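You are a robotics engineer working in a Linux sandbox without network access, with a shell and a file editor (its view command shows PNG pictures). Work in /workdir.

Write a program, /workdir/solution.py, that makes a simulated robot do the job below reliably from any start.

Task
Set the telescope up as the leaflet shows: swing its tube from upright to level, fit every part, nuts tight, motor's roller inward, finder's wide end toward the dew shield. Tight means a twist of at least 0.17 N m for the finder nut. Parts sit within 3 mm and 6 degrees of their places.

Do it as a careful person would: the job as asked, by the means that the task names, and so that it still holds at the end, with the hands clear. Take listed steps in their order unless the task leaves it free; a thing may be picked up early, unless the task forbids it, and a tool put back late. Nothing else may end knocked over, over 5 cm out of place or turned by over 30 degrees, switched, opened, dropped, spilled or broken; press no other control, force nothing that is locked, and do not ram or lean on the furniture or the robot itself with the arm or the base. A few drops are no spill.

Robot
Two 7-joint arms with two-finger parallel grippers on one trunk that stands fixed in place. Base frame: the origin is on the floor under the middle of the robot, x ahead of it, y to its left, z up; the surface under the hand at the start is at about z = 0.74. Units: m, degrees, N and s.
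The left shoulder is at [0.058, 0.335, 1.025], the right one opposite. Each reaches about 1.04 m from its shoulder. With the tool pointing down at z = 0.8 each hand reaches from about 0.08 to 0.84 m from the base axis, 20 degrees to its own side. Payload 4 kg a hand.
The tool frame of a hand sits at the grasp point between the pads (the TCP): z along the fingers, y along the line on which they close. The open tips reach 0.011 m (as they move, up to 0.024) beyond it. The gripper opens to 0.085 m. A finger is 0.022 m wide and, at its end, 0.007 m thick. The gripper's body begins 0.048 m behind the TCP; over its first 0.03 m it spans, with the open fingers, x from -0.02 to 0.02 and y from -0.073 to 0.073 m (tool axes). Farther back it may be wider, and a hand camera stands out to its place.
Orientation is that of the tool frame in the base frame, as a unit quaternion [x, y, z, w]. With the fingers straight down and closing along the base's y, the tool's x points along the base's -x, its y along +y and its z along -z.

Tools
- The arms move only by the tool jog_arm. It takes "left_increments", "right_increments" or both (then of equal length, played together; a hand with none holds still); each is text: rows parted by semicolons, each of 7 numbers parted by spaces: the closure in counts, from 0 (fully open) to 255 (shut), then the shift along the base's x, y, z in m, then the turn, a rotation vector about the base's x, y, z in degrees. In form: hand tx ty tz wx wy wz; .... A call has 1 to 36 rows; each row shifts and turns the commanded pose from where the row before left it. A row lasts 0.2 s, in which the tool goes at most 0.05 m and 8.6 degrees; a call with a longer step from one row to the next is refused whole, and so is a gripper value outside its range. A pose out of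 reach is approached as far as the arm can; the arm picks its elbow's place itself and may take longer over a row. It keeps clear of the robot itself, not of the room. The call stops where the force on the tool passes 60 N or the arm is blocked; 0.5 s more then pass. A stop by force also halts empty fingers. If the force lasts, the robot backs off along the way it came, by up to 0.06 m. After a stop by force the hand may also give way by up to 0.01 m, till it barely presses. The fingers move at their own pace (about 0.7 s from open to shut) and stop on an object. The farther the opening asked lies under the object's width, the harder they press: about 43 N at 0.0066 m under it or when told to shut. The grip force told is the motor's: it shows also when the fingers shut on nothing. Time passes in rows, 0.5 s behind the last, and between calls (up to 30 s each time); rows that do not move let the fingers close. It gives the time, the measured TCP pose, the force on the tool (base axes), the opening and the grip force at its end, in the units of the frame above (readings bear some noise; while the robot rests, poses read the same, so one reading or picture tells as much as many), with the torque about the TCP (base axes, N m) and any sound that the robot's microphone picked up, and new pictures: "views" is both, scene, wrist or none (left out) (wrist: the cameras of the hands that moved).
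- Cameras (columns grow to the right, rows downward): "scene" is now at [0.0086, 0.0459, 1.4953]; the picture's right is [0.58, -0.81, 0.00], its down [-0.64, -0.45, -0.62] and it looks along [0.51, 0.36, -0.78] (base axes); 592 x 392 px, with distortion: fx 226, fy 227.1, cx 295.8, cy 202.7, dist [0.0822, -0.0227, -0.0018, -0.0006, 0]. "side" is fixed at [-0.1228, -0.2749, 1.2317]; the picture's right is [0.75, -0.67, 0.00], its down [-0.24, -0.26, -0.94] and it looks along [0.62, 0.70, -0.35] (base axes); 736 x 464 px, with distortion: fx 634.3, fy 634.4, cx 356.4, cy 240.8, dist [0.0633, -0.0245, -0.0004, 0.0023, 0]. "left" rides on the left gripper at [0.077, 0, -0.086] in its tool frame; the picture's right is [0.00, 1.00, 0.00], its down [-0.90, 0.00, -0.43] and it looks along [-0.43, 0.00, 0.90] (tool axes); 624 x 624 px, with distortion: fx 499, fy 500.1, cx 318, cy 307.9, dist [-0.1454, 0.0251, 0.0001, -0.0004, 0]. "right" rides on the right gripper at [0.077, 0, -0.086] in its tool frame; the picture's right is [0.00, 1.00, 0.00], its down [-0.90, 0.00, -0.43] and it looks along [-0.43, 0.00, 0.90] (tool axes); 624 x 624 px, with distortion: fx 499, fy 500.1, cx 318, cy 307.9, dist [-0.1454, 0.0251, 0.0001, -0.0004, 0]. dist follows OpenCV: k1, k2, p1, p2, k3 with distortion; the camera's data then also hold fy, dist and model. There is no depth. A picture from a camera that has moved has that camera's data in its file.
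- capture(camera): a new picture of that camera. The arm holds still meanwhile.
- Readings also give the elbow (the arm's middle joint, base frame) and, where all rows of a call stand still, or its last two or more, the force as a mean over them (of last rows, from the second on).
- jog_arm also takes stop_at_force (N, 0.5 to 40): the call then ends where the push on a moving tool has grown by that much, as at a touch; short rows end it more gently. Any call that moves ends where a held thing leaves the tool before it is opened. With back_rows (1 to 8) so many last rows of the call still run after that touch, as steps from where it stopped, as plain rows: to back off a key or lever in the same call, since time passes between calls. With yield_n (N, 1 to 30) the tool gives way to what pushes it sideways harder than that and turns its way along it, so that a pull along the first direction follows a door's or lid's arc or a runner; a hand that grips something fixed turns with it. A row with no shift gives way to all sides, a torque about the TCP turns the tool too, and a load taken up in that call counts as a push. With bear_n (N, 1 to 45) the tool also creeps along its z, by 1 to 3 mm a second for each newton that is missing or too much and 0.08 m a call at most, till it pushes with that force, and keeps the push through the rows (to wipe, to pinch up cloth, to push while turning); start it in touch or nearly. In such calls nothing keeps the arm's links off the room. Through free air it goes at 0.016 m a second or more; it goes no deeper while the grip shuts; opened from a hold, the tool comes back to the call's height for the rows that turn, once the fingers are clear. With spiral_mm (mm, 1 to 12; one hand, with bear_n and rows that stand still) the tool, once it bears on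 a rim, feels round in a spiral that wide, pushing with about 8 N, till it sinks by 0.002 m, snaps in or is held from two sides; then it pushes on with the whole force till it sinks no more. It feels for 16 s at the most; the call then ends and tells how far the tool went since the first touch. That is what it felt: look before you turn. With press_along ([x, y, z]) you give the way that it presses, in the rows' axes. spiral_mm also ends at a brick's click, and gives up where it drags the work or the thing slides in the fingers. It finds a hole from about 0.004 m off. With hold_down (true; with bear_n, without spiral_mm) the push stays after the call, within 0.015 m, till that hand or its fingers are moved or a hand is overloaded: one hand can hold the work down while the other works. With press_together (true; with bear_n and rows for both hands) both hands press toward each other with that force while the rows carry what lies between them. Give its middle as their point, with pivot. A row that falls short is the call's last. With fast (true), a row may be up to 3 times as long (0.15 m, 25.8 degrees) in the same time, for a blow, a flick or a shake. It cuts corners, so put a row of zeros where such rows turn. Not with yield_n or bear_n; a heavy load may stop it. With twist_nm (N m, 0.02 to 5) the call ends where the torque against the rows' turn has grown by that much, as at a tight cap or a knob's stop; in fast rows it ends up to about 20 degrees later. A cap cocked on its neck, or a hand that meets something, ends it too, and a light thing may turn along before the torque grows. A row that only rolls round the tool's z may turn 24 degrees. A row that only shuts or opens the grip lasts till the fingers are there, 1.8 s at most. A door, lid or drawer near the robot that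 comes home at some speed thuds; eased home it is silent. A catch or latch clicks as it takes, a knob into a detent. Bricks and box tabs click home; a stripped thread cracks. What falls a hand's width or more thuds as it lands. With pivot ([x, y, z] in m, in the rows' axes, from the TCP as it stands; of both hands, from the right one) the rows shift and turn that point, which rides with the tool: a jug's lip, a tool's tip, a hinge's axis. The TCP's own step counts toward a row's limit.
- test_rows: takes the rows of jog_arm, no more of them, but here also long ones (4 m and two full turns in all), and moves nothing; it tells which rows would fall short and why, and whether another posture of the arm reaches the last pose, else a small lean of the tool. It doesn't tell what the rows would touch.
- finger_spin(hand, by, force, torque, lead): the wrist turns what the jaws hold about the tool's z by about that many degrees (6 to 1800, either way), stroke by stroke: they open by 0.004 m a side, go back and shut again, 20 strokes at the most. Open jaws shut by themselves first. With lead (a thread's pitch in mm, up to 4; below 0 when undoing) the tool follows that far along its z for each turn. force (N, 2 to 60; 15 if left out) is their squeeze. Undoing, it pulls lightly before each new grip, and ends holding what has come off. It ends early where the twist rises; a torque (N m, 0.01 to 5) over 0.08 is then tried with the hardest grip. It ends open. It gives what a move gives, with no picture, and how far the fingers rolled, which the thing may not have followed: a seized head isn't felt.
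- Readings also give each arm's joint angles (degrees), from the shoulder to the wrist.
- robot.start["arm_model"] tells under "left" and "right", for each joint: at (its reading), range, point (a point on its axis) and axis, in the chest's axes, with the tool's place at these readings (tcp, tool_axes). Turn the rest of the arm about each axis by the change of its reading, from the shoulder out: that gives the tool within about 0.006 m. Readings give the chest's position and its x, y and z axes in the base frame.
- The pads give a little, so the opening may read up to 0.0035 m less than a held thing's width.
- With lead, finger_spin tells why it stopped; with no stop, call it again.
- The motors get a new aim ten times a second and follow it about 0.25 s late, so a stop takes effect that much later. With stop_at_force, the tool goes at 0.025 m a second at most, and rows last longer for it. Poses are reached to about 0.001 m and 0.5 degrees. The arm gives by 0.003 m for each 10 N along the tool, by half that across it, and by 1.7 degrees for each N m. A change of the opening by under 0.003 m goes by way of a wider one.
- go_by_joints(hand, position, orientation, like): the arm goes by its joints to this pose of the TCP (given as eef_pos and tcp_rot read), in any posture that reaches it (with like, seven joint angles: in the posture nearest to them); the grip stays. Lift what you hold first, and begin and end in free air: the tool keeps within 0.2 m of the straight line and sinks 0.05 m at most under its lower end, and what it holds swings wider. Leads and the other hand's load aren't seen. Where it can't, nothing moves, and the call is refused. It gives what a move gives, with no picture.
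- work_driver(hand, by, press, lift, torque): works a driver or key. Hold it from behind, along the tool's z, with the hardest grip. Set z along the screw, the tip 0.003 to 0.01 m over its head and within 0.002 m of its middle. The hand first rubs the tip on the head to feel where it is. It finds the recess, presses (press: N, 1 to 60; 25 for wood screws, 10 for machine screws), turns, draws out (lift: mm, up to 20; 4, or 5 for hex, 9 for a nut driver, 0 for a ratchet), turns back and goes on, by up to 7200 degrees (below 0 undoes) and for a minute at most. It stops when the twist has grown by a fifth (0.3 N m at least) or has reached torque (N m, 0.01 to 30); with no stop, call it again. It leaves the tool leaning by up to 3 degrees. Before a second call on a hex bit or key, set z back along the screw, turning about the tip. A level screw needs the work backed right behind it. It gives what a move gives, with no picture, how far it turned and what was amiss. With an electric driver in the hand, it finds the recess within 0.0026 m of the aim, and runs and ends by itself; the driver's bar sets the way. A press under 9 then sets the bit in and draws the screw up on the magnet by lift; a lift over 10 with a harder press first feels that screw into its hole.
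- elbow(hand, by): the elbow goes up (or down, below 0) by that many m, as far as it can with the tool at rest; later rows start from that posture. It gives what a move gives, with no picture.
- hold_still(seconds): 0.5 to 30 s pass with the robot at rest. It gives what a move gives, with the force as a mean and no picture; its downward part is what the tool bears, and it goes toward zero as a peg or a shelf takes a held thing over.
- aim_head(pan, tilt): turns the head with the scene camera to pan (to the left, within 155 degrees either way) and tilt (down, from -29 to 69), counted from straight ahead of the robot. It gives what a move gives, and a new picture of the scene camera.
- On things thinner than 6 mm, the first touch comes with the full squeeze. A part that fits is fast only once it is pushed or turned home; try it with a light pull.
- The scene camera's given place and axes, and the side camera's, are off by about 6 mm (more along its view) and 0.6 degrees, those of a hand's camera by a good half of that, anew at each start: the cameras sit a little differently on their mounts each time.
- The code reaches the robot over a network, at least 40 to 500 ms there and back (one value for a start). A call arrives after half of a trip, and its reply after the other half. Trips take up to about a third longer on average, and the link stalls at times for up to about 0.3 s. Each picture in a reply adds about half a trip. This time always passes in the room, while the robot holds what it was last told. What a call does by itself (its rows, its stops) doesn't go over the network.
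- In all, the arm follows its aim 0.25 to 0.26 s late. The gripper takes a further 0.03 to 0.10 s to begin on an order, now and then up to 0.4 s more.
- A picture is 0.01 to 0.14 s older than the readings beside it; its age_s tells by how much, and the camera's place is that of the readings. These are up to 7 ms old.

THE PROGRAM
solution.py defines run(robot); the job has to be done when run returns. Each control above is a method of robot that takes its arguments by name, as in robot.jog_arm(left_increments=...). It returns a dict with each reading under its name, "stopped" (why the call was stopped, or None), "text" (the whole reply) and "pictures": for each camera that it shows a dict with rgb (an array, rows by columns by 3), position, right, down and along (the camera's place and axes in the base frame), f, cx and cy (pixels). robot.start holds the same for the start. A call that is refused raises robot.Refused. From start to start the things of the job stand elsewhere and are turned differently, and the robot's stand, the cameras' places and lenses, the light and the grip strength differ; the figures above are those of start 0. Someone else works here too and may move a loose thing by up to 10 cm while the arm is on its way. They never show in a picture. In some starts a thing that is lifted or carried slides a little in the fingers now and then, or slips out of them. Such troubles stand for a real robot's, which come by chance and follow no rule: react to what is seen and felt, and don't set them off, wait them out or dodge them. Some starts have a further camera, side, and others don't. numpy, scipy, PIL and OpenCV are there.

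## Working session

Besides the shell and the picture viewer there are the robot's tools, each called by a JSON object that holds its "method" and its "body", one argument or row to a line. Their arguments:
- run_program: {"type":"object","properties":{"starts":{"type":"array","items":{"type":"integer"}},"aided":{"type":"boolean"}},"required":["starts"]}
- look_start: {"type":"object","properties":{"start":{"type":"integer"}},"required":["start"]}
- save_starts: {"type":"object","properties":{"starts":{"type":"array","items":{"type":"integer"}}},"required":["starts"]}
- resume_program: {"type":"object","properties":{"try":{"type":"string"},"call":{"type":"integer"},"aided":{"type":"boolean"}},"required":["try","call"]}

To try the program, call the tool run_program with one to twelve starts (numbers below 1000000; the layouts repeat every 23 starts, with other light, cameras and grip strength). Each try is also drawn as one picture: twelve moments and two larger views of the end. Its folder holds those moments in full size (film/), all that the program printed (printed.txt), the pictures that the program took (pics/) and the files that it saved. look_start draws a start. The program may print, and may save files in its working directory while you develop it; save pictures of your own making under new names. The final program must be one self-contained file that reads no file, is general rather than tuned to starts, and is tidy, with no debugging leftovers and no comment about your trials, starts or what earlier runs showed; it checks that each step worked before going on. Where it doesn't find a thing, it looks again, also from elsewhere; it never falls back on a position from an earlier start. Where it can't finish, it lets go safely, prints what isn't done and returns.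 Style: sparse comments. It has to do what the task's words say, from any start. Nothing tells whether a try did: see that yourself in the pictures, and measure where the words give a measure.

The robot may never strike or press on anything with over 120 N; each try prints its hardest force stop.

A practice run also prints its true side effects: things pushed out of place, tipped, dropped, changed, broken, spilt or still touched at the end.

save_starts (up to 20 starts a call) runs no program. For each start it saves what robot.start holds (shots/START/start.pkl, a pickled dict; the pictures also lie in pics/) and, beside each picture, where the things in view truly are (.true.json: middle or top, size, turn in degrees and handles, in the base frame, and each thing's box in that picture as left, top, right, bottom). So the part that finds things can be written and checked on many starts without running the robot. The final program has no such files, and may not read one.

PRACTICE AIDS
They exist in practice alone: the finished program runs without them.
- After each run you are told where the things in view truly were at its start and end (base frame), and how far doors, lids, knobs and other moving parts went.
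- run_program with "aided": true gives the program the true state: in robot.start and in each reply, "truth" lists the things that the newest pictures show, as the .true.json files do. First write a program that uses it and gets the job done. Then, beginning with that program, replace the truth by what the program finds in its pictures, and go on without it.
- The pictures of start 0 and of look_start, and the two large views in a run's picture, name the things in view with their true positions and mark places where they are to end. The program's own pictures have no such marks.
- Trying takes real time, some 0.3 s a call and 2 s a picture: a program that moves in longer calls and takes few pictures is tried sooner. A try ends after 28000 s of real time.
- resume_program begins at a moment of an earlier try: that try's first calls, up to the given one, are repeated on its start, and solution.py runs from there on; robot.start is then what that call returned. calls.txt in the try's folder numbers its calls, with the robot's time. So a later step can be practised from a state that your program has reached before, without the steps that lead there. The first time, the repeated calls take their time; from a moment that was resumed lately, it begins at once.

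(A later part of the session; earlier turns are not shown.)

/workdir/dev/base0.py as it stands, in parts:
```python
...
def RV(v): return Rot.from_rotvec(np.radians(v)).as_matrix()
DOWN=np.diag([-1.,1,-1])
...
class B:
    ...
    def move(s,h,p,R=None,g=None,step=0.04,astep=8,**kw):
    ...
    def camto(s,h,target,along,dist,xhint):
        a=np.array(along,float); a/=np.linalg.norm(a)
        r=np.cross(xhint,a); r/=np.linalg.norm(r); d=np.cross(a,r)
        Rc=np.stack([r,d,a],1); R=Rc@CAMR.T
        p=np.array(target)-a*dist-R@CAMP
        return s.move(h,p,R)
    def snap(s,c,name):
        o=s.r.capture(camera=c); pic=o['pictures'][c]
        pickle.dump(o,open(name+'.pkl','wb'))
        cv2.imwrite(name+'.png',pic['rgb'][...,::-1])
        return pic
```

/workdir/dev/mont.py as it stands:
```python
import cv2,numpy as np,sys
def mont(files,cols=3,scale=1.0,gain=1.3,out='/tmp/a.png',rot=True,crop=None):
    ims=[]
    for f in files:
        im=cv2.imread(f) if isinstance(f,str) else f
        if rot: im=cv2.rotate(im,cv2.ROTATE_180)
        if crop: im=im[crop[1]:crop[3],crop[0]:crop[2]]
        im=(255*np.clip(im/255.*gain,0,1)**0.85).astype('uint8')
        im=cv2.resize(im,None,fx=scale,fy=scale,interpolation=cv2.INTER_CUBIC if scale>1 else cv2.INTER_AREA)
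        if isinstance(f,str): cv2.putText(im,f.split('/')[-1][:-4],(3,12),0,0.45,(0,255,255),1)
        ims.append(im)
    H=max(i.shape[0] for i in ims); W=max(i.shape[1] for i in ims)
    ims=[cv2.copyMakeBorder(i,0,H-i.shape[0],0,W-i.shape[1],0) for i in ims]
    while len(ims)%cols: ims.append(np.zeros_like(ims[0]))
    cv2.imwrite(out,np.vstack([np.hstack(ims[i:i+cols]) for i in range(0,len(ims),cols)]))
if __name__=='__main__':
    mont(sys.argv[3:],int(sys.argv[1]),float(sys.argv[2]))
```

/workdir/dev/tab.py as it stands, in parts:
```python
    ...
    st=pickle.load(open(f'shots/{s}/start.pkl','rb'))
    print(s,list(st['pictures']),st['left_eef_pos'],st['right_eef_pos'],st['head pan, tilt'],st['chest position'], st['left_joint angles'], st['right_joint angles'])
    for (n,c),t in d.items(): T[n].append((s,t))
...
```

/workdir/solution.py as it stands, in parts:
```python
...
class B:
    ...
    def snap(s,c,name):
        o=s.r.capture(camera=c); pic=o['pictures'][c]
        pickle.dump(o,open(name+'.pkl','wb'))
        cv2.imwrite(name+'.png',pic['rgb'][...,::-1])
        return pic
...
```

View /tmp/a.png

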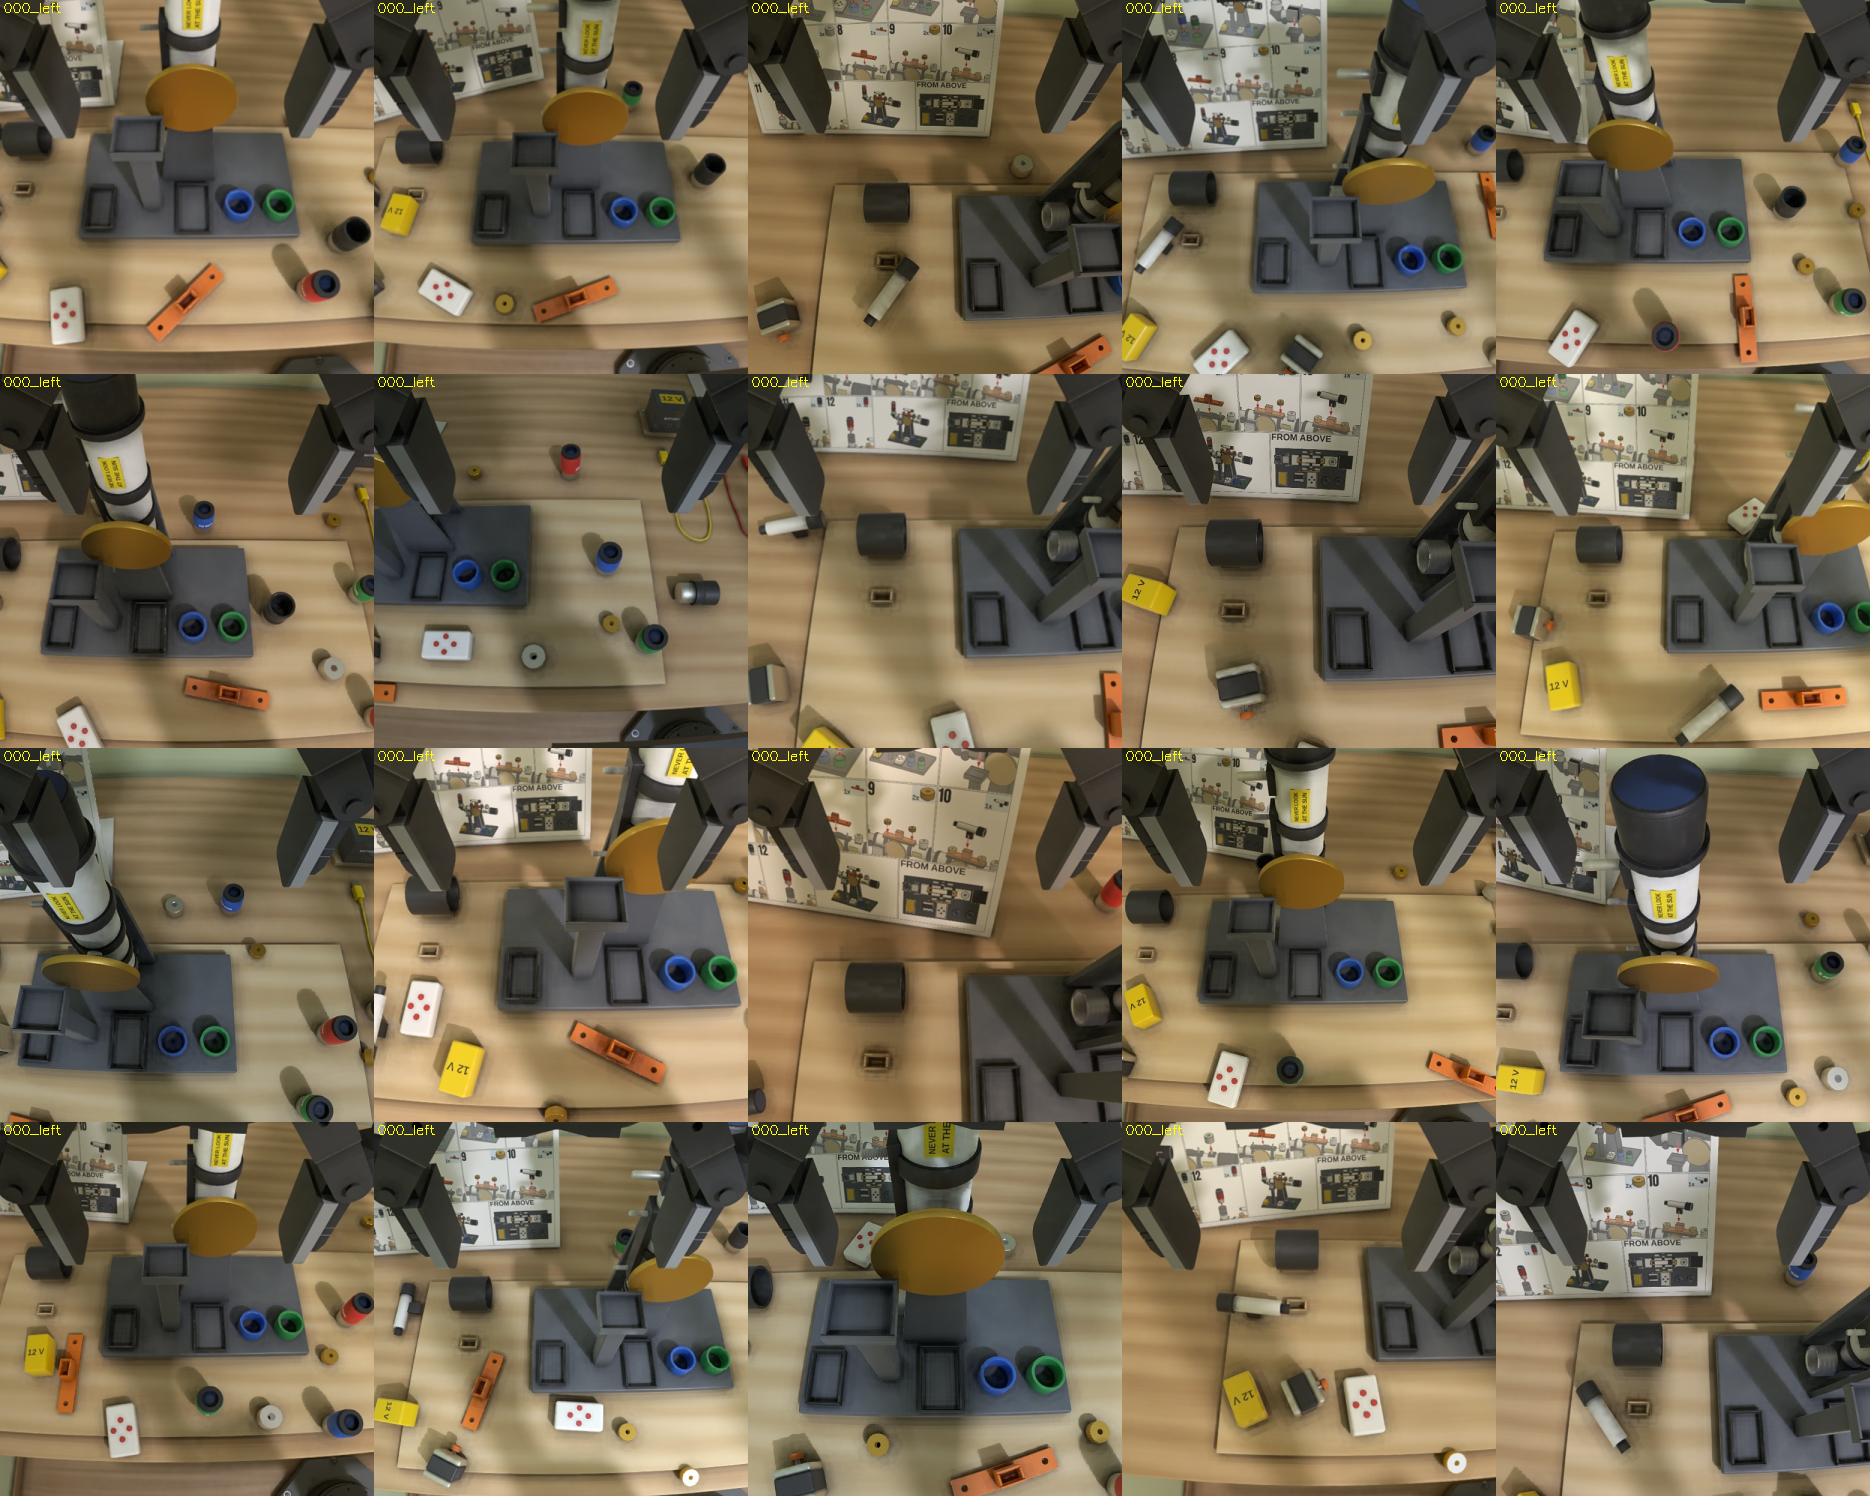

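```bash
cd /workdir; cat dev/base0.py > solution.py; cat >> solution.py <<'E'
def run(robot):
    b=B(robot)
    h='left'
    i=0
    def v(t,a,d,xh=[0,0,1]):
        nonlocal i
        b.camto(h,t,a,d,xh); b.snap(h,'v%02d'%i); i+=1
    b.move('right',[0.40,-0.35,1.1])
    b.move(h,[0.38,0.45,1.15])
    b.move(h,[0.40,0.12,1.0])
    b.camto('right',[0.40,0.12,1.08],[0,1,-0.0],0.33,[0,0,1])
    b.snap('right','g0')
    b.move(h,[0.40,0.12,1.0],RV([0,0,90])@DOWN)
    for g in (0,100,170,255):
        b.move(h,[0.40,0.12,1.0],RV([0,0,90])@DOWN,g=g)
        b.last=robot.hold_still(seconds=1)
        print(g,b.last['left_width'])
        b.snap('right','g1_%d'%g); b.snap('left','f_%d'%g)
    b.move(h,[0.40,0.12,1.0],DOWN,g=0)
    b.move('right',[0.35,-0.35,1.15],DOWN)
    v([0.59,0.46,0.95],[0.1,0.9,-0.4],0.36)
    v([0.59,0.46,0.85],[0.3,0.8,-0.5],0.33)
    v([0.59,0.46,1.0],[0.6,0.6,-0.5],0.33)
    v([0.59,0.46,1.02],[0.9,0,-0.45],0.30)
    b.move(h,[0.42,0.65,1.12],DOWN)
    v([0.59,0.46,1.0],[0.5,-0.7,-0.5],0.30)
    v([0.59,0.48,0.85],[0.2,-0.8,-0.6],0.33)
    v([0.62,0.725,0.78],[0.2,-0.5,-0.6],0.22)
    v([0.62,0.725,0.78],[0.7,0,-0.6],0.22)
E
```

```text
(no output)
```

{"method": "run_program", "body": {
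  "starts": [0]
}}

```text
start 0: the program ran to its end; ended at 58 s after 41 calls; force stops 0; side effects: none; picture: runs/006_start0/film.png
truly, at the start (base frame, m): roller motor middle [0.397, 0.689, 0.77], turned -158.0 degrees; battery pack middle [0.361, 0.765, 0.766], turned -123.0 degrees; keypad middle [0.395, 0.575, 0.76], turned 0.0 degrees; blue eyepiece middle [0.724, 0.232, 0.769], turned -163.0 degrees; green eyepiece middle [0.765, 0.425, 0.766], turned 141.0 degrees; red eyepiece middle [0.445, 0.115, 0.782], turned 139.0 degrees; barlow lens middle [0.422, 0.371, 0.779], turned -166.0 degrees; counterweight middle [0.576, 0.15, 0.76], turned 7.0 degrees; dew shield middle [0.62, 0.725, 0.781], turned -4.0 degrees; finder bracket middle [0.372, 0.472, 0.764], turned 164.0 degrees; finder scope middle [0.521, 0.88, 0.763], turned 88.0 degrees; finder nut middle [0.331, 0.254, 0.752], turned -93.0 degrees; finder nut middle [0.352, 0.195, 0.756], turned 0.0 degrees; telescope tube middle [0.588, 0.462, 0.956], turned to -0.0 degrees (shut 0.0, open 90.0); telescope stand middle [0.55, 0.46, 0.857], turned -90.0 degrees; telescope board middle [0.505, 0.46, 0.75], turned -90.0 degrees
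truly, at the end (base frame, m): roller motor middle [0.397, 0.689, 0.77], turned -158.0 degrees; battery pack middle [0.361, 0.765, 0.766], turned -123.0 degrees; keypad middle [0.395, 0.575, 0.76], turned 0.0 degrees; blue eyepiece middle [0.724, 0.232, 0.769], turned -163.0 degrees; green eyepiece middle [0.765, 0.425, 0.766], turned 141.0 degrees; red eyepiece middle [0.445, 0.115, 0.782], turned 139.0 degrees; barlow lens middle [0.422, 0.371, 0.779], turned -166.0 degrees; counterweight middle [0.576, 0.15, 0.76], turned 7.0 degrees; dew shield middle [0.62, 0.725, 0.781], turned -4.0 degrees; finder bracket middle [0.372, 0.472, 0.764], turned 164.0 degrees; finder scope middle [0.521, 0.88, 0.763], turned 88.0 degrees; finder nut middle [0.331, 0.254, 0.752], turned -93.0 degrees; finder nut middle [0.352, 0.195, 0.756], turned 0.0 degrees; telescope leaflet middle [0.808, 0.777, 0.873], turned -94.0 degrees; telescope tube middle [0.588, 0.462, 0.956], turned to -0.0 degrees (shut 0.0, open 90.0); telescope stand middle [0.55, 0.46, 0.857], turned -90.0 degrees
truly, parts that move: telescope tube turns from 0 (shut) to 90 (open) degrees: -0 at the start, -0 to -0 on the way, -0 at the end
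right -> [ 0.4  -0.35  1.1 ] err [-0.2  0.5 -0.6] [0.1 0.  0. ] None [-53.4, 8.8, -57.7, 91.4, 7.4, 83.9, 175.2]
left -> [0.38 0.45 1.15] err [ 0.   0.3 -0.3] [0. 0. 0.] None [-5.6, 3.5, 16.6, 84.0, -1.0, 92.7, -157.9]
left -> [0.4  0.12 1.  ] err [-0.4  0.8  0.6] [0.1 0.1 0. ] None [83.5, 51.7, 105.6, 99.3, -49.3, 96.2, -156.5]
right -> [ 0.4    -0.0992  1.1124] err [-0.4  0.5 -0.8] [ 0.3 -0.  -0.1] None [-26.0, 98.1, -153.5, 114.1, 70.8, 85.7, 175.3]
left -> [0.4  0.12 1.  ] err [-0.9  1.8 -0.4] [ -0.1   0.1 -56.4] None [75.2, 69.2, 124.3, 99.5, -60.6, 117.5, -175.5]
left -> [0.4  0.12 1.  ] err [-0.9  1.9 -0.5] [ -0.1   0.1 -56.4] None [75.2, 69.2, 124.3, 99.5, -60.6, 117.5, -175.5]
0 0.085
left -> [0.4  0.12 1.  ] err [-0.9  1.9 -0.5] [ -0.1   0.1 -56.4] None [75.2, 69.2, 124.3, 99.5, -60.6, 117.5, -175.5]
100 0.0524
left -> [0.4  0.12 1.  ] err [-1.1  3.2 -0.6] [ -0.3  -0.3 -55.9] None [75.2, 69.2, 124.4, 99.9, -60.6, 117.4, -175.7]
170 0.0284
left -> [0.4  0.12 1.  ] err [-1.9  4.2 -0.9] [ -0.3  -0.3 -55.9] None [75.2, 69.1, 124.4, 100.1, -60.5, 117.4, -175.5]
255 0.0001
left -> [0.4  0.12 1.  ] err [ 0.1 -0.3 -0.8] [-0.3 -0.6 -0.1] None [81.5, 58.0, 112.3, 99.8, -54.2, 102.9, -151.0]
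right -> [ 0.35 -0.35  1.15] err [ 0.7 -1.  -0.2] [0.2 0.1 0.2] None [-68.0, 36.6, -117.2, 89.0, 33.4, 106.6, 136.3]
left -> [0.5663 0.2464 1.0803] err [-89.9 -66.3 -44.1] [-16.1  17.7 -43.3] None [66.1, 78.4, 137.3, 90.0, -64.4, 117.4, -175.5]
left -> [0.5293 0.2982 0.9887] err [ -50.8 -109.1   44.1] [ -7.6  14.6 -28.4] None [64.9, 79.8, 138.7, 91.2, -65.0, 117.6, -175.2]
left -> [0.4681 0.3381 1.1392] err [-0.6 -0.1  0.7] [-0.3 -0.2  0.1] None [63.7, 65.1, 143.7, 100.6, -56.7, 97.8, -163.4]
left -> [0.4353 0.46   1.1336] err [ 1.1 -0.7 -0.7] [ 0.1 -0.3 -0.4] None [69.0, 25.2, 136.5, 113.8, -54.6, 75.3, -101.1]
left -> [0.42 0.65 1.12] err [-1.7 -0.4 -1.8] [0.1 0.6 0.2] None [-5.7, 34.7, 73.6, 64.9, -33.3, 101.9, -111.8]
left -> [0.5044 0.5799 1.1231] err [ 0.3 -0.1  0.9] [-0.2 -0.4  0. ] None [-24.2, 34.0, 49.4, 64.2, -56.0, 108.9, -63.9]
left -> [0.5516 0.6335 1.0051] err [0.8 0.5 0.7] [-0.2  0.2 -0. ] None [-32.5, 52.9, 37.7, 42.6, -51.0, 110.1, -51.2]
left -> [0.6019 0.7704 0.8829] err [-4.4 -9.8  5.1] [ 0.1 -0.4 -0.3] None [-44.8, 76.1, 39.6, 2.0, -55.2, 108.2, -69.5]
left -> [0.5582 0.725  0.8756] err [0.  0.8 0.2] [-0.1 -0.3 -0. ] None [-21.0, 49.5, 48.5, 83.2, -65.8, 61.7, -91.6]
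```

```bash
cd /workdir/runs/006_start0; python3 -c "
import sys; sys.path.insert(0,'/workdir/dev')
from mont import mont
mont(['g0.png','g1_0.png','g1_255.png','f_100.png','f_255.png','v02.png','v03.png','v04.png','v05.png','v06.png','v07.png','v01.png'],4,0.78,gain=1.6)"
```

```text
(no output)
```

View /tmp/a.png

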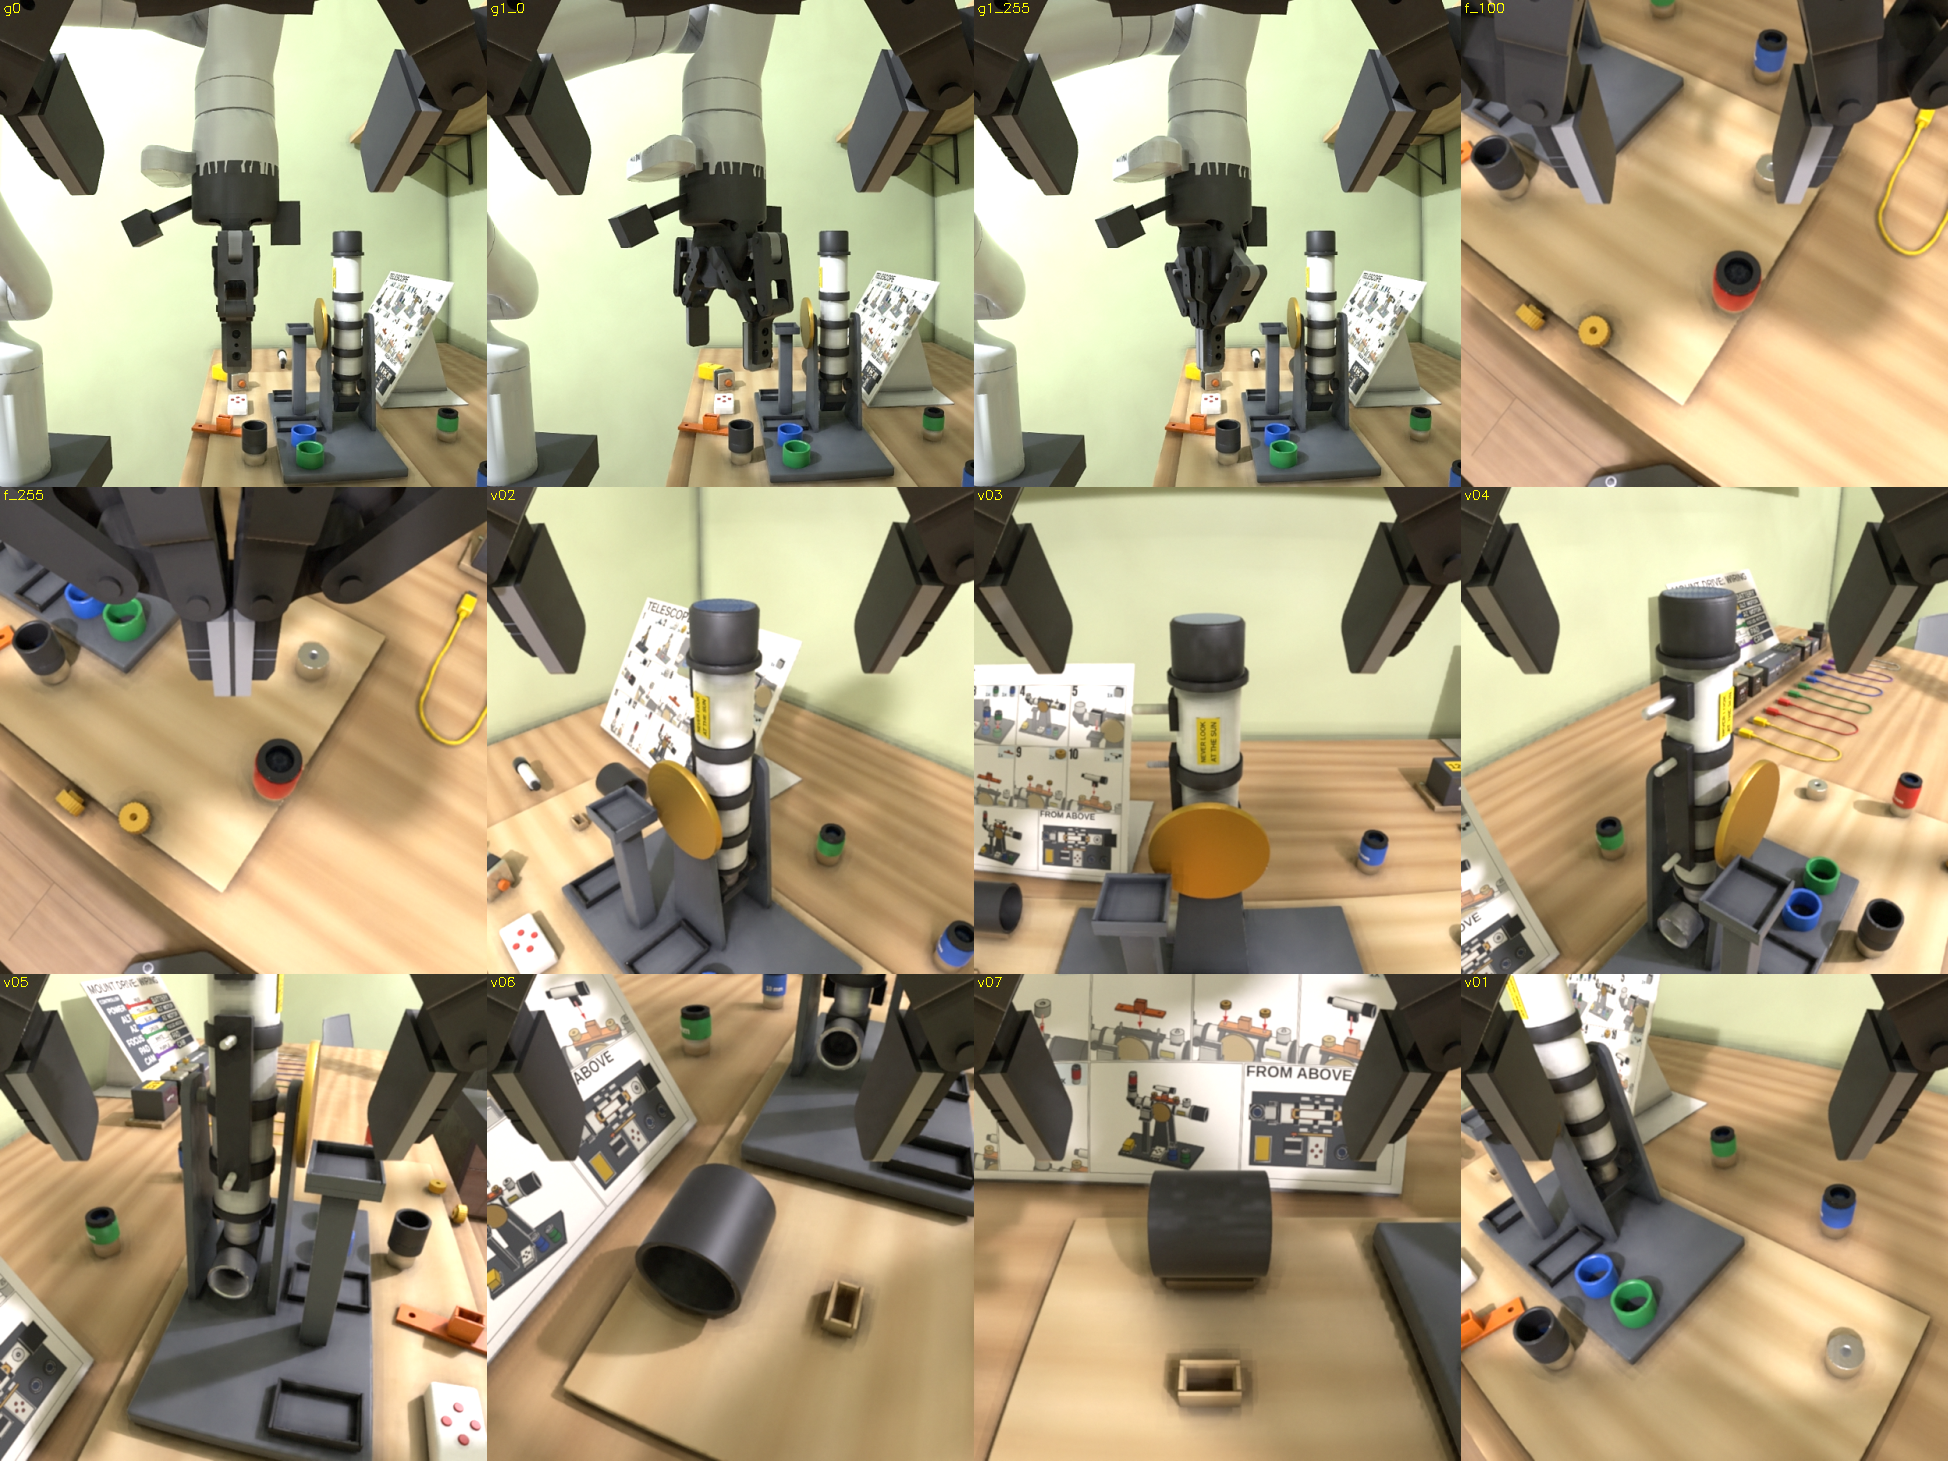

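```bash
cd /workdir
mkdir -p src; cat > src/a_geom.py <<'E'
"""Assembles the telescope in the leaflet's order with the left arm and its hand camera."""
import itertools

import cv2
import numpy as np
from scipy.spatial import ConvexHull
from scipy.spatial.transform import Rotation

MM = 1e-3
X, Y, Z = np.eye(3)


# ---------------------------------------------------------------- geometry

def unit(v):
    v = np.asarray(v, float)
    return v / (np.linalg.norm(v, axis=-1, keepdims=True) + 1e-12)


def turn(axis, degrees):
    return Rotation.from_rotvec(unit(axis) * np.radians(degrees)).as_matrix()


def rotvec(R):
    return Rotation.from_matrix(R[:3, :3]).as_rotvec()


def angle_between(a, b):
    return np.degrees(np.arccos(np.clip(unit(a) @ unit(b), -1, 1)))


def align(a, b):
    """The least rotation that takes direction a to direction b."""
    axis = np.cross(unit(a), unit(b))
    if np.linalg.norm(axis) < 1e-9:
        axis = np.cross(a, X if abs(unit(a)[0]) < 0.9 else Y)
    return turn(axis, angle_between(a, b))


def frame(R=None, p=(0, 0, 0)):
    T = np.eye(4)
    if R is not None:
        T[:3, :3] = R
    T[:3, 3] = p
    return T


def shift(x, y, z):
    return frame(None, np.array([x, y, z]) * MM)


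def inv(T):
    return frame(T[:3, :3].T, -T[:3, :3].T @ T[:3, 3])


def apply(T, P):
    return np.asarray(P) @ T[:3, :3].T + T[:3, 3]


def moved(T, d):
    return frame(T[:3, :3], T[:3, 3] + d)


def nudged(T, x):
    """T shifted by x[:3] and turned about its own origin by the rotation vector x[3:]."""
    return frame(Rotation.from_rotvec(x[3:]).as_matrix() @ T[:3, :3], T[:3, 3] + x[:3])


def difference(A, B):
    """The nudge that takes pose B to pose A."""
    return np.r_[A[:3, 3] - B[:3, 3], rotvec(A[:3, :3] @ B[:3, :3].T)]


class Hull:
    """A convex solid, given by its corners in mm."""

    def __init__(self, corners, paint):
        self.corners = np.array(corners, float) * MM
        self.paint = paint
        planes = np.unique(np.round(ConvexHull(self.corners).equations, 6) + 0.0, axis=0)
        self.normals, self.offsets = planes[:, :3], -planes[:, 3]
        on = np.abs(self.corners @ self.normals.T - self.offsets) < 1e-5
        self.lines = [self.corners[[i, j]] for i, j in itertools.combinations(range(len(on)), 2)
                      if (on[i] & on[j]).sum() >= 2]
        self.middle = self.corners.mean(0)
        self.reach = np.linalg.norm(self.corners - self.middle, axis=1).max()

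    def distance(self, P):
        return (P @ self.normals.T - self.offsets).max(-1)

    def cast(self, eye, rays):
        slope = rays @ self.normals.T
        t = (self.offsets - self.normals @ eye) / np.where(np.abs(slope) < 1e-9, 1e-9, slope)
        entries = np.where(slope <= -1e-9, t, -np.inf)
        near, far = entries.max(1), np.where(slope > -1e-9, t, np.inf).min(1)
        return np.where((near < far) & (near > 0), near, np.inf), self.normals[entries.argmax(1)]

    def edges(self, eye, step):
        return [line_samples(a, b, step) for a, b in self.lines]

    def surface(self, step):
        return np.vstack([self.corners] + [P for P, _ in self.edges(None, step)])


class Ring:
    """A cylinder with an optional bore between two points, in mm."""

    def __init__(self, a, b, radius, paint, bore=0.0):
        a, b = np.array(a, float) * MM, np.array(b, float) * MM
        self.paint, self.radius, self.bore = paint, radius * MM, bore * MM
        self.middle, self.half = (a + b) / 2, np.linalg.norm(b - a) / 2
        self.axes = align(Z, b - a)
        self.reach = np.hypot(self.half, self.radius)

    def distance(self, P):
        Q = (P - self.middle) @ self.axes
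        r, z = np.hypot(Q[..., 0], Q[..., 1]) - self.radius, np.abs(Q[..., 2]) - self.half
        return np.hypot(np.maximum(r, 0), np.maximum(z, 0)) + np.minimum(np.maximum(r, z), 0)

    def cast(self, eye, rays):
        o, d = (eye - self.middle) @ self.axes, rays @ self.axes
        a, b = d[:, 0] ** 2 + d[:, 1] ** 2 + 1e-12, d[:, :2] @ o[:2]

        def span(radius):
            root = b * b - a * (o[:2] @ o[:2] - radius ** 2)
            half = np.sqrt(np.maximum(root, 0))
            return np.where(root > 0, (-b - half) / a, np.inf), (-b + half) / a

        dz = np.where(np.abs(d[:, 2]) < 1e-9, 1e-9, d[:, 2])
        low, high = (-self.half - o[2]) / dz, (self.half - o[2]) / dz
        wall_in, wall_out = span(self.radius)
        cap = np.minimum(low, high)
        t, far = np.maximum(cap, wall_in), np.minimum(np.maximum(low, high), wall_out)
        side = np.where(wall_in > cap, 1.0, 0.0)
        if self.bore:
            bore_in, bore_out = span(self.bore)
            inside = (bore_in < t) & (t < bore_out)
            t, side = np.where(inside, bore_out, t), np.where(inside, -1.0, side)
        hit = (t < far) & (t > 0)
        radial = unit((o + d * np.where(hit, t, 0)[:, None]) * [1, 1, 0])
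        normal = np.where(side[:, None] == 0, -np.sign(dz)[:, None] * Z, side[:, None] * radial)
        return np.where(hit, t, np.inf), normal @ self.axes.T

    def circle(self, radius, height, step):
        a = np.linspace(0, 2 * np.pi, max(12, int(2 * np.pi * radius / step)), endpoint=False)
        P = np.stack([radius * np.cos(a), radius * np.sin(a), np.full(len(a), height)], 1)
        return P @ self.axes.T + self.middle, np.stack([-np.sin(a), np.cos(a), 0 * a], 1) @ self.axes.T

    def edges(self, eye, step):
        found = [self.circle(r, h, step) for r in (self.radius, self.bore) if r
                 for h in (-self.half, self.half)]
        o = (eye - self.middle) @ self.axes
        spread = np.arccos(min(1, self.radius / (np.hypot(o[0], o[1]) + 1e-9)))
        for a in np.arctan2(o[1], o[0]) + np.array([-spread, spread]) if spread else ():
            ends = [self.axes @ [self.radius * np.cos(a), self.radius * np.sin(a), h] + self.middle
                    for h in (-self.half, self.half)]
            found.append(line_samples(*ends, step))
        return found

    def surface(self, step):
        heights = np.linspace(-self.half, self.half, 2 + int(2 * self.half / step))
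        return np.vstack([self.circle(self.radius, h, step)[0] for h in heights])


def line_samples(a, b, step):
    n = max(1, int(np.linalg.norm(b - a) / step))
    return a + np.outer((np.arange(n) + 0.5) / n, b - a), np.tile(unit(b - a), (n, 1))


def box(xs, ys, zs, paint):
    return Hull(list(itertools.product(xs, ys, zs)), paint)


def block(sx, sy, zs, paint, x=0, y=0):
    return box((x - sx / 2, x + sx / 2), (y - sy / 2, y + sy / 2), zs, paint)


def disc(radius, zs, paint, x=0, y=0, bore=0.0):
    return Ring((x, y, zs[0]), (x, y, zs[1]), radius, paint, bore)


def fence(sx, sy, wall, zs, paint, x=0, y=0):
    """Four walls round an opening of sx by sy."""
    return ([block(wall, sy + 2 * wall, zs, paint, x + s * (sx + wall) / 2, y) for s in (-1, 1)]
            + [block(sx, wall, zs, paint, x, y + s * (sy + wall) / 2) for s in (-1, 1)])


class Shape:
    """A rigid union of solids."""

    def __init__(self, solids):
        self.solids = solids
        self.points = np.vstack([s.surface(6 * MM) for s in solids])
        self.middle = (self.points.min(0) + self.points.max(0)) / 2
        self.reach = np.linalg.norm(self.points - self.middle, axis=1).max()

    def cast(self, T, eye, rays):
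        """Depth, solid index and normal of what each ray meets first."""
        eye, rays = apply(inv(T), eye), rays @ T[:3, :3]
        depth, index, normal = np.full(len(rays), np.inf), np.full(len(rays), -1), np.zeros_like(rays)
        for i, solid in enumerate(self.solids):
            to = solid.middle - eye
            near = np.flatnonzero(to @ to - np.maximum(rays @ to, 0) ** 2 < solid.reach ** 2)
            if len(near):
                t, n = solid.cast(eye, rays[near])
                first = t < depth[near]
                near = near[first]
                depth[near], index[near], normal[near] = t[first], i, n[first]
        return depth, index, normal @ T[:3, :3].T

    def clearance(self, T, P, radii, cap):
        """The least gap between the shape at T and the balls at P, up to cap."""
        P = apply(inv(T), P)
        near = np.linalg.norm(P - self.middle, axis=1) - radii < self.reach + cap
        P, radii = P[near], radii[near]
        for solid in self.solids if len(P) else ():
            near = np.linalg.norm(P - solid.middle, axis=1) - radii < solid.reach + cap
            if near.any():
                cap = min(cap, (solid.distance(P[near]) - radii[near]).min())
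        return cap
E
cat > dev/meas.py <<'E'
import sys,pickle,numpy as np,cv2
sys.path.insert(0,'/workdir/src')
from a_geom import *
class Cam:
    def __init__(s,f,c=None,D=None):
        o=pickle.load(open(f,'rb')); s.o=o
        p=o['pictures'][c or list(o['pictures'])[0]]
        s.rgb=p['rgb']; s.p=p
        s.T=frame(Rotation.from_matrix(np.column_stack([p['right'],p['down'],p['along']])).as_matrix(),p['position'])
        if D is not None: s.T=s.T@D
        s.K=np.array([[p['f'],0,p['cx']],[0,p['fy'],p['cy']],[0,0,1.]]); s.d=np.array(p['dist'],float)
    def project(s,P):
        Q=apply(inv(s.T),P); x=Q[...,0]/Q[...,2]; y=Q[...,1]/Q[...,2]; r=x*x+y*y
        k1,k2,p1,p2,k3=s.d; g=1+r*(k1+r*(k2+r*k3))
        return np.stack([s.K[0,0]*(x*g+2*p1*x*y+p2*(r+2*x*x))+s.K[0,2],s.K[1,1]*(y*g+p1*(r+2*y*y)+2*p2*x*y)+s.K[1,2]],-1)
def rect(c,o,u,v,ur,vr,ppm=3,grid=10,gain=1.6):
    """plane picture; u right, v up; ranges in mm"""
    a=np.arange(ur[0],ur[1],1/ppm); b=np.arange(vr[1],vr[0],-1/ppm)
    P=np.array(o)+(a[None,:,None]*np.array(u)+b[:,None,None]*np.array(v))*MM
    m=c.project(P).astype('float32')
    im=cv2.remap(np.ascontiguousarray(c.rgb[...,::-1]),m[...,0],m[...,1],cv2.INTER_CUBIC)
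    im=(255*np.clip(im/255.*gain,0,1)**0.7).astype('uint8'); ov=im.copy()
    for x in range(-500,500,grid):
        X_=int(round((x-ur[0])*ppm)); Y_=int(round((vr[1]-x)*ppm))
        col=(0,0,255) if x%(5*grid)==0 else (255,255,0)
        cv2.line(ov,(X_,0),(X_,9999),col,1); cv2.line(ov,(0,Y_),(9999,Y_),col,1)
    im=cv2.addWeighted(im,0.72,ov,0.28,0)
    for x in range(-500,500,grid):
        if x%(2*grid): continue
        X_=int(round((x-ur[0])*ppm)); Y_=int(round((vr[1]-x)*ppm))
        cv2.putText(im,str(x),(X_-8,10),0,0.35,(0,0,255),1); cv2.putText(im,str(x),(0,Y_+3),0,0.35,(0,0,255),1)
    return im
def show(ims,cols=None,out='/tmp/a.png'):
    cols=cols or len(ims); rows=[]
    for i in range(0,len(ims),cols):
        r=ims[i:i+cols]; H=max(x.shape[0] for x in r)
        rows.append(np.hstack([cv2.copyMakeBorder(x,0,H-x.shape[0],0,4,0) for x in r]))
    W=max(r.shape[1] for r in rows)
    cv2.imwrite(out,np.vstack([cv2.copyMakeBorder(r,0,4,0,W-r.shape[1],0) for r in rows]))
E
cd dev; python3 -c "
from meas import *
g=Cam('../runs/006_start0/g0.pkl'); print(g.o['left_eef_pos'])
a=rect(g,[0.3996,0.1208,1.0006],X,Z,(-130,80),(-30,260),3,gain=2.5)
g=Cam('../runs/006_start0/v03.pkl')
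b=rect(g,[0.59,0.46,0.949],-Y,Z,(-80,60),(-10,190),4)
g=Cam('../runs/006_start0/g0.pkl')
c=rect(g,[0.55,0.46,0.749],X,Z,(-100,100),(-10,380),2.3,gain=2)
show([a,b,c])"
```

```text
Traceback (most recent call last):
  File "<string>", line 3, in <module>
    g=Cam('../runs/006_start0/g0.pkl'); print(g.o['left_eef_pos'])
                                              ~~~^^^^^^^^^^^^^^^^
KeyError: 'left_eef_pos'
```

View /tmp/a.png

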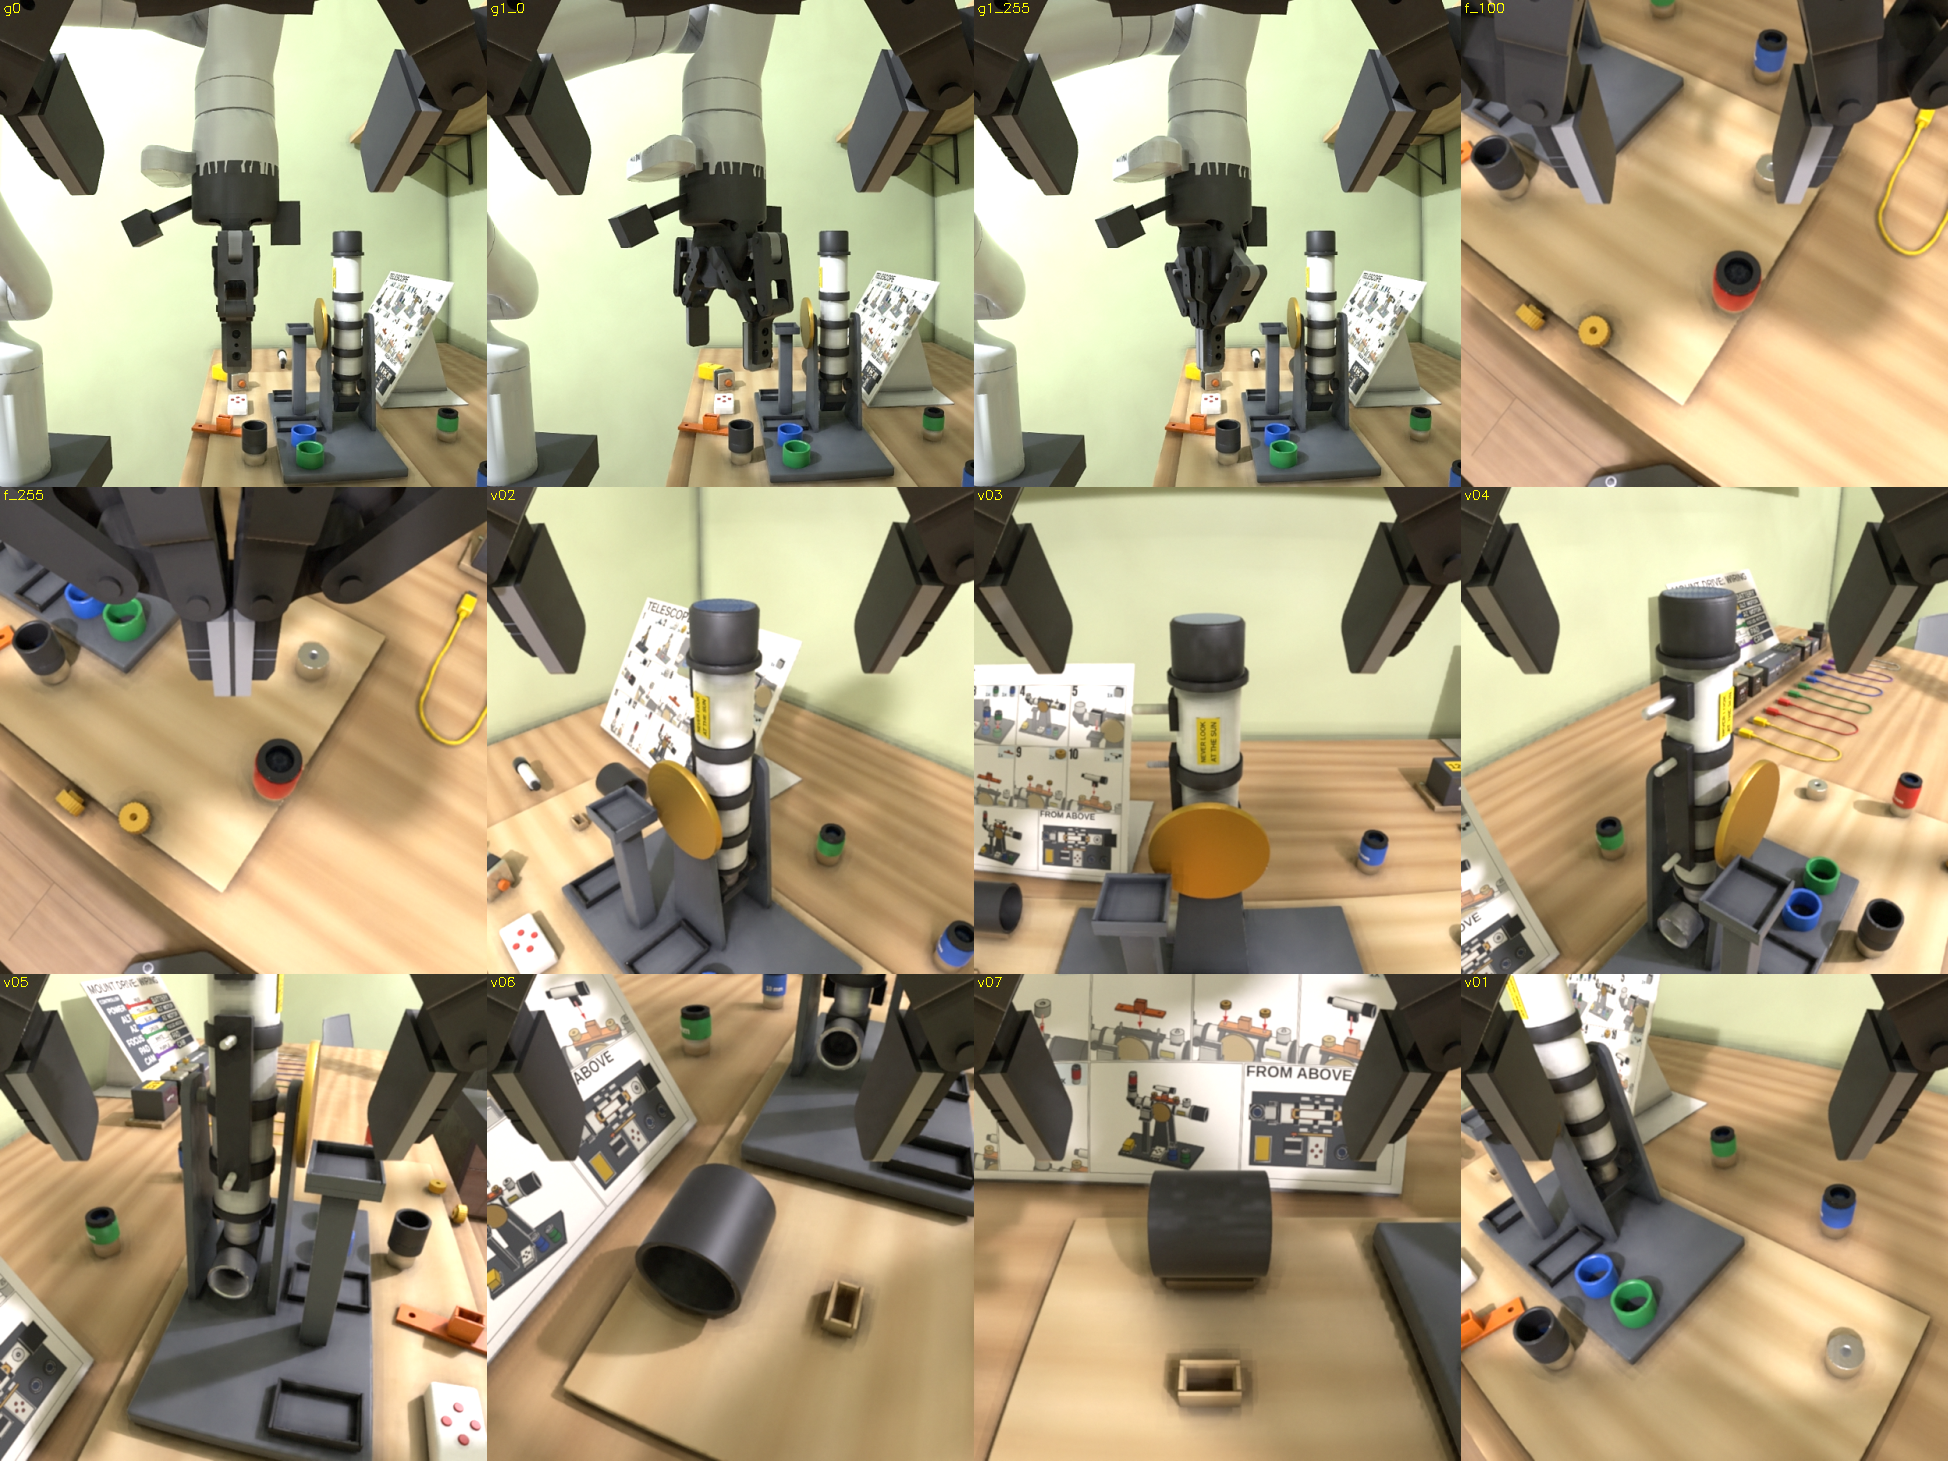

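```bash
cd /workdir/dev; rm /tmp/a.png; python3 -c "
from meas import *
g=Cam('../runs/006_start0/g0.pkl'); print(g.o.keys(), g.o['text'])
a=rect(g,[0.3996,0.1208,1.0006],X,Z,(-130,80),(-30,260),3,gain=2.5)
g=Cam('../runs/006_start0/v03.pkl')
b=rect(g,[0.59,0.46,0.949],-Y,Z,(-80,60),(-10,190),4)
g=Cam('../runs/006_start0/g0.pkl')
c=rect(g,[0.55,0.46,0.749],X,Z,(-100,100),(-10,380),2.3,gain=2)
show([a,b,c])"
```

```text
dict_keys(['stopped', 'text', 'taken', 'pictures']) taken
```

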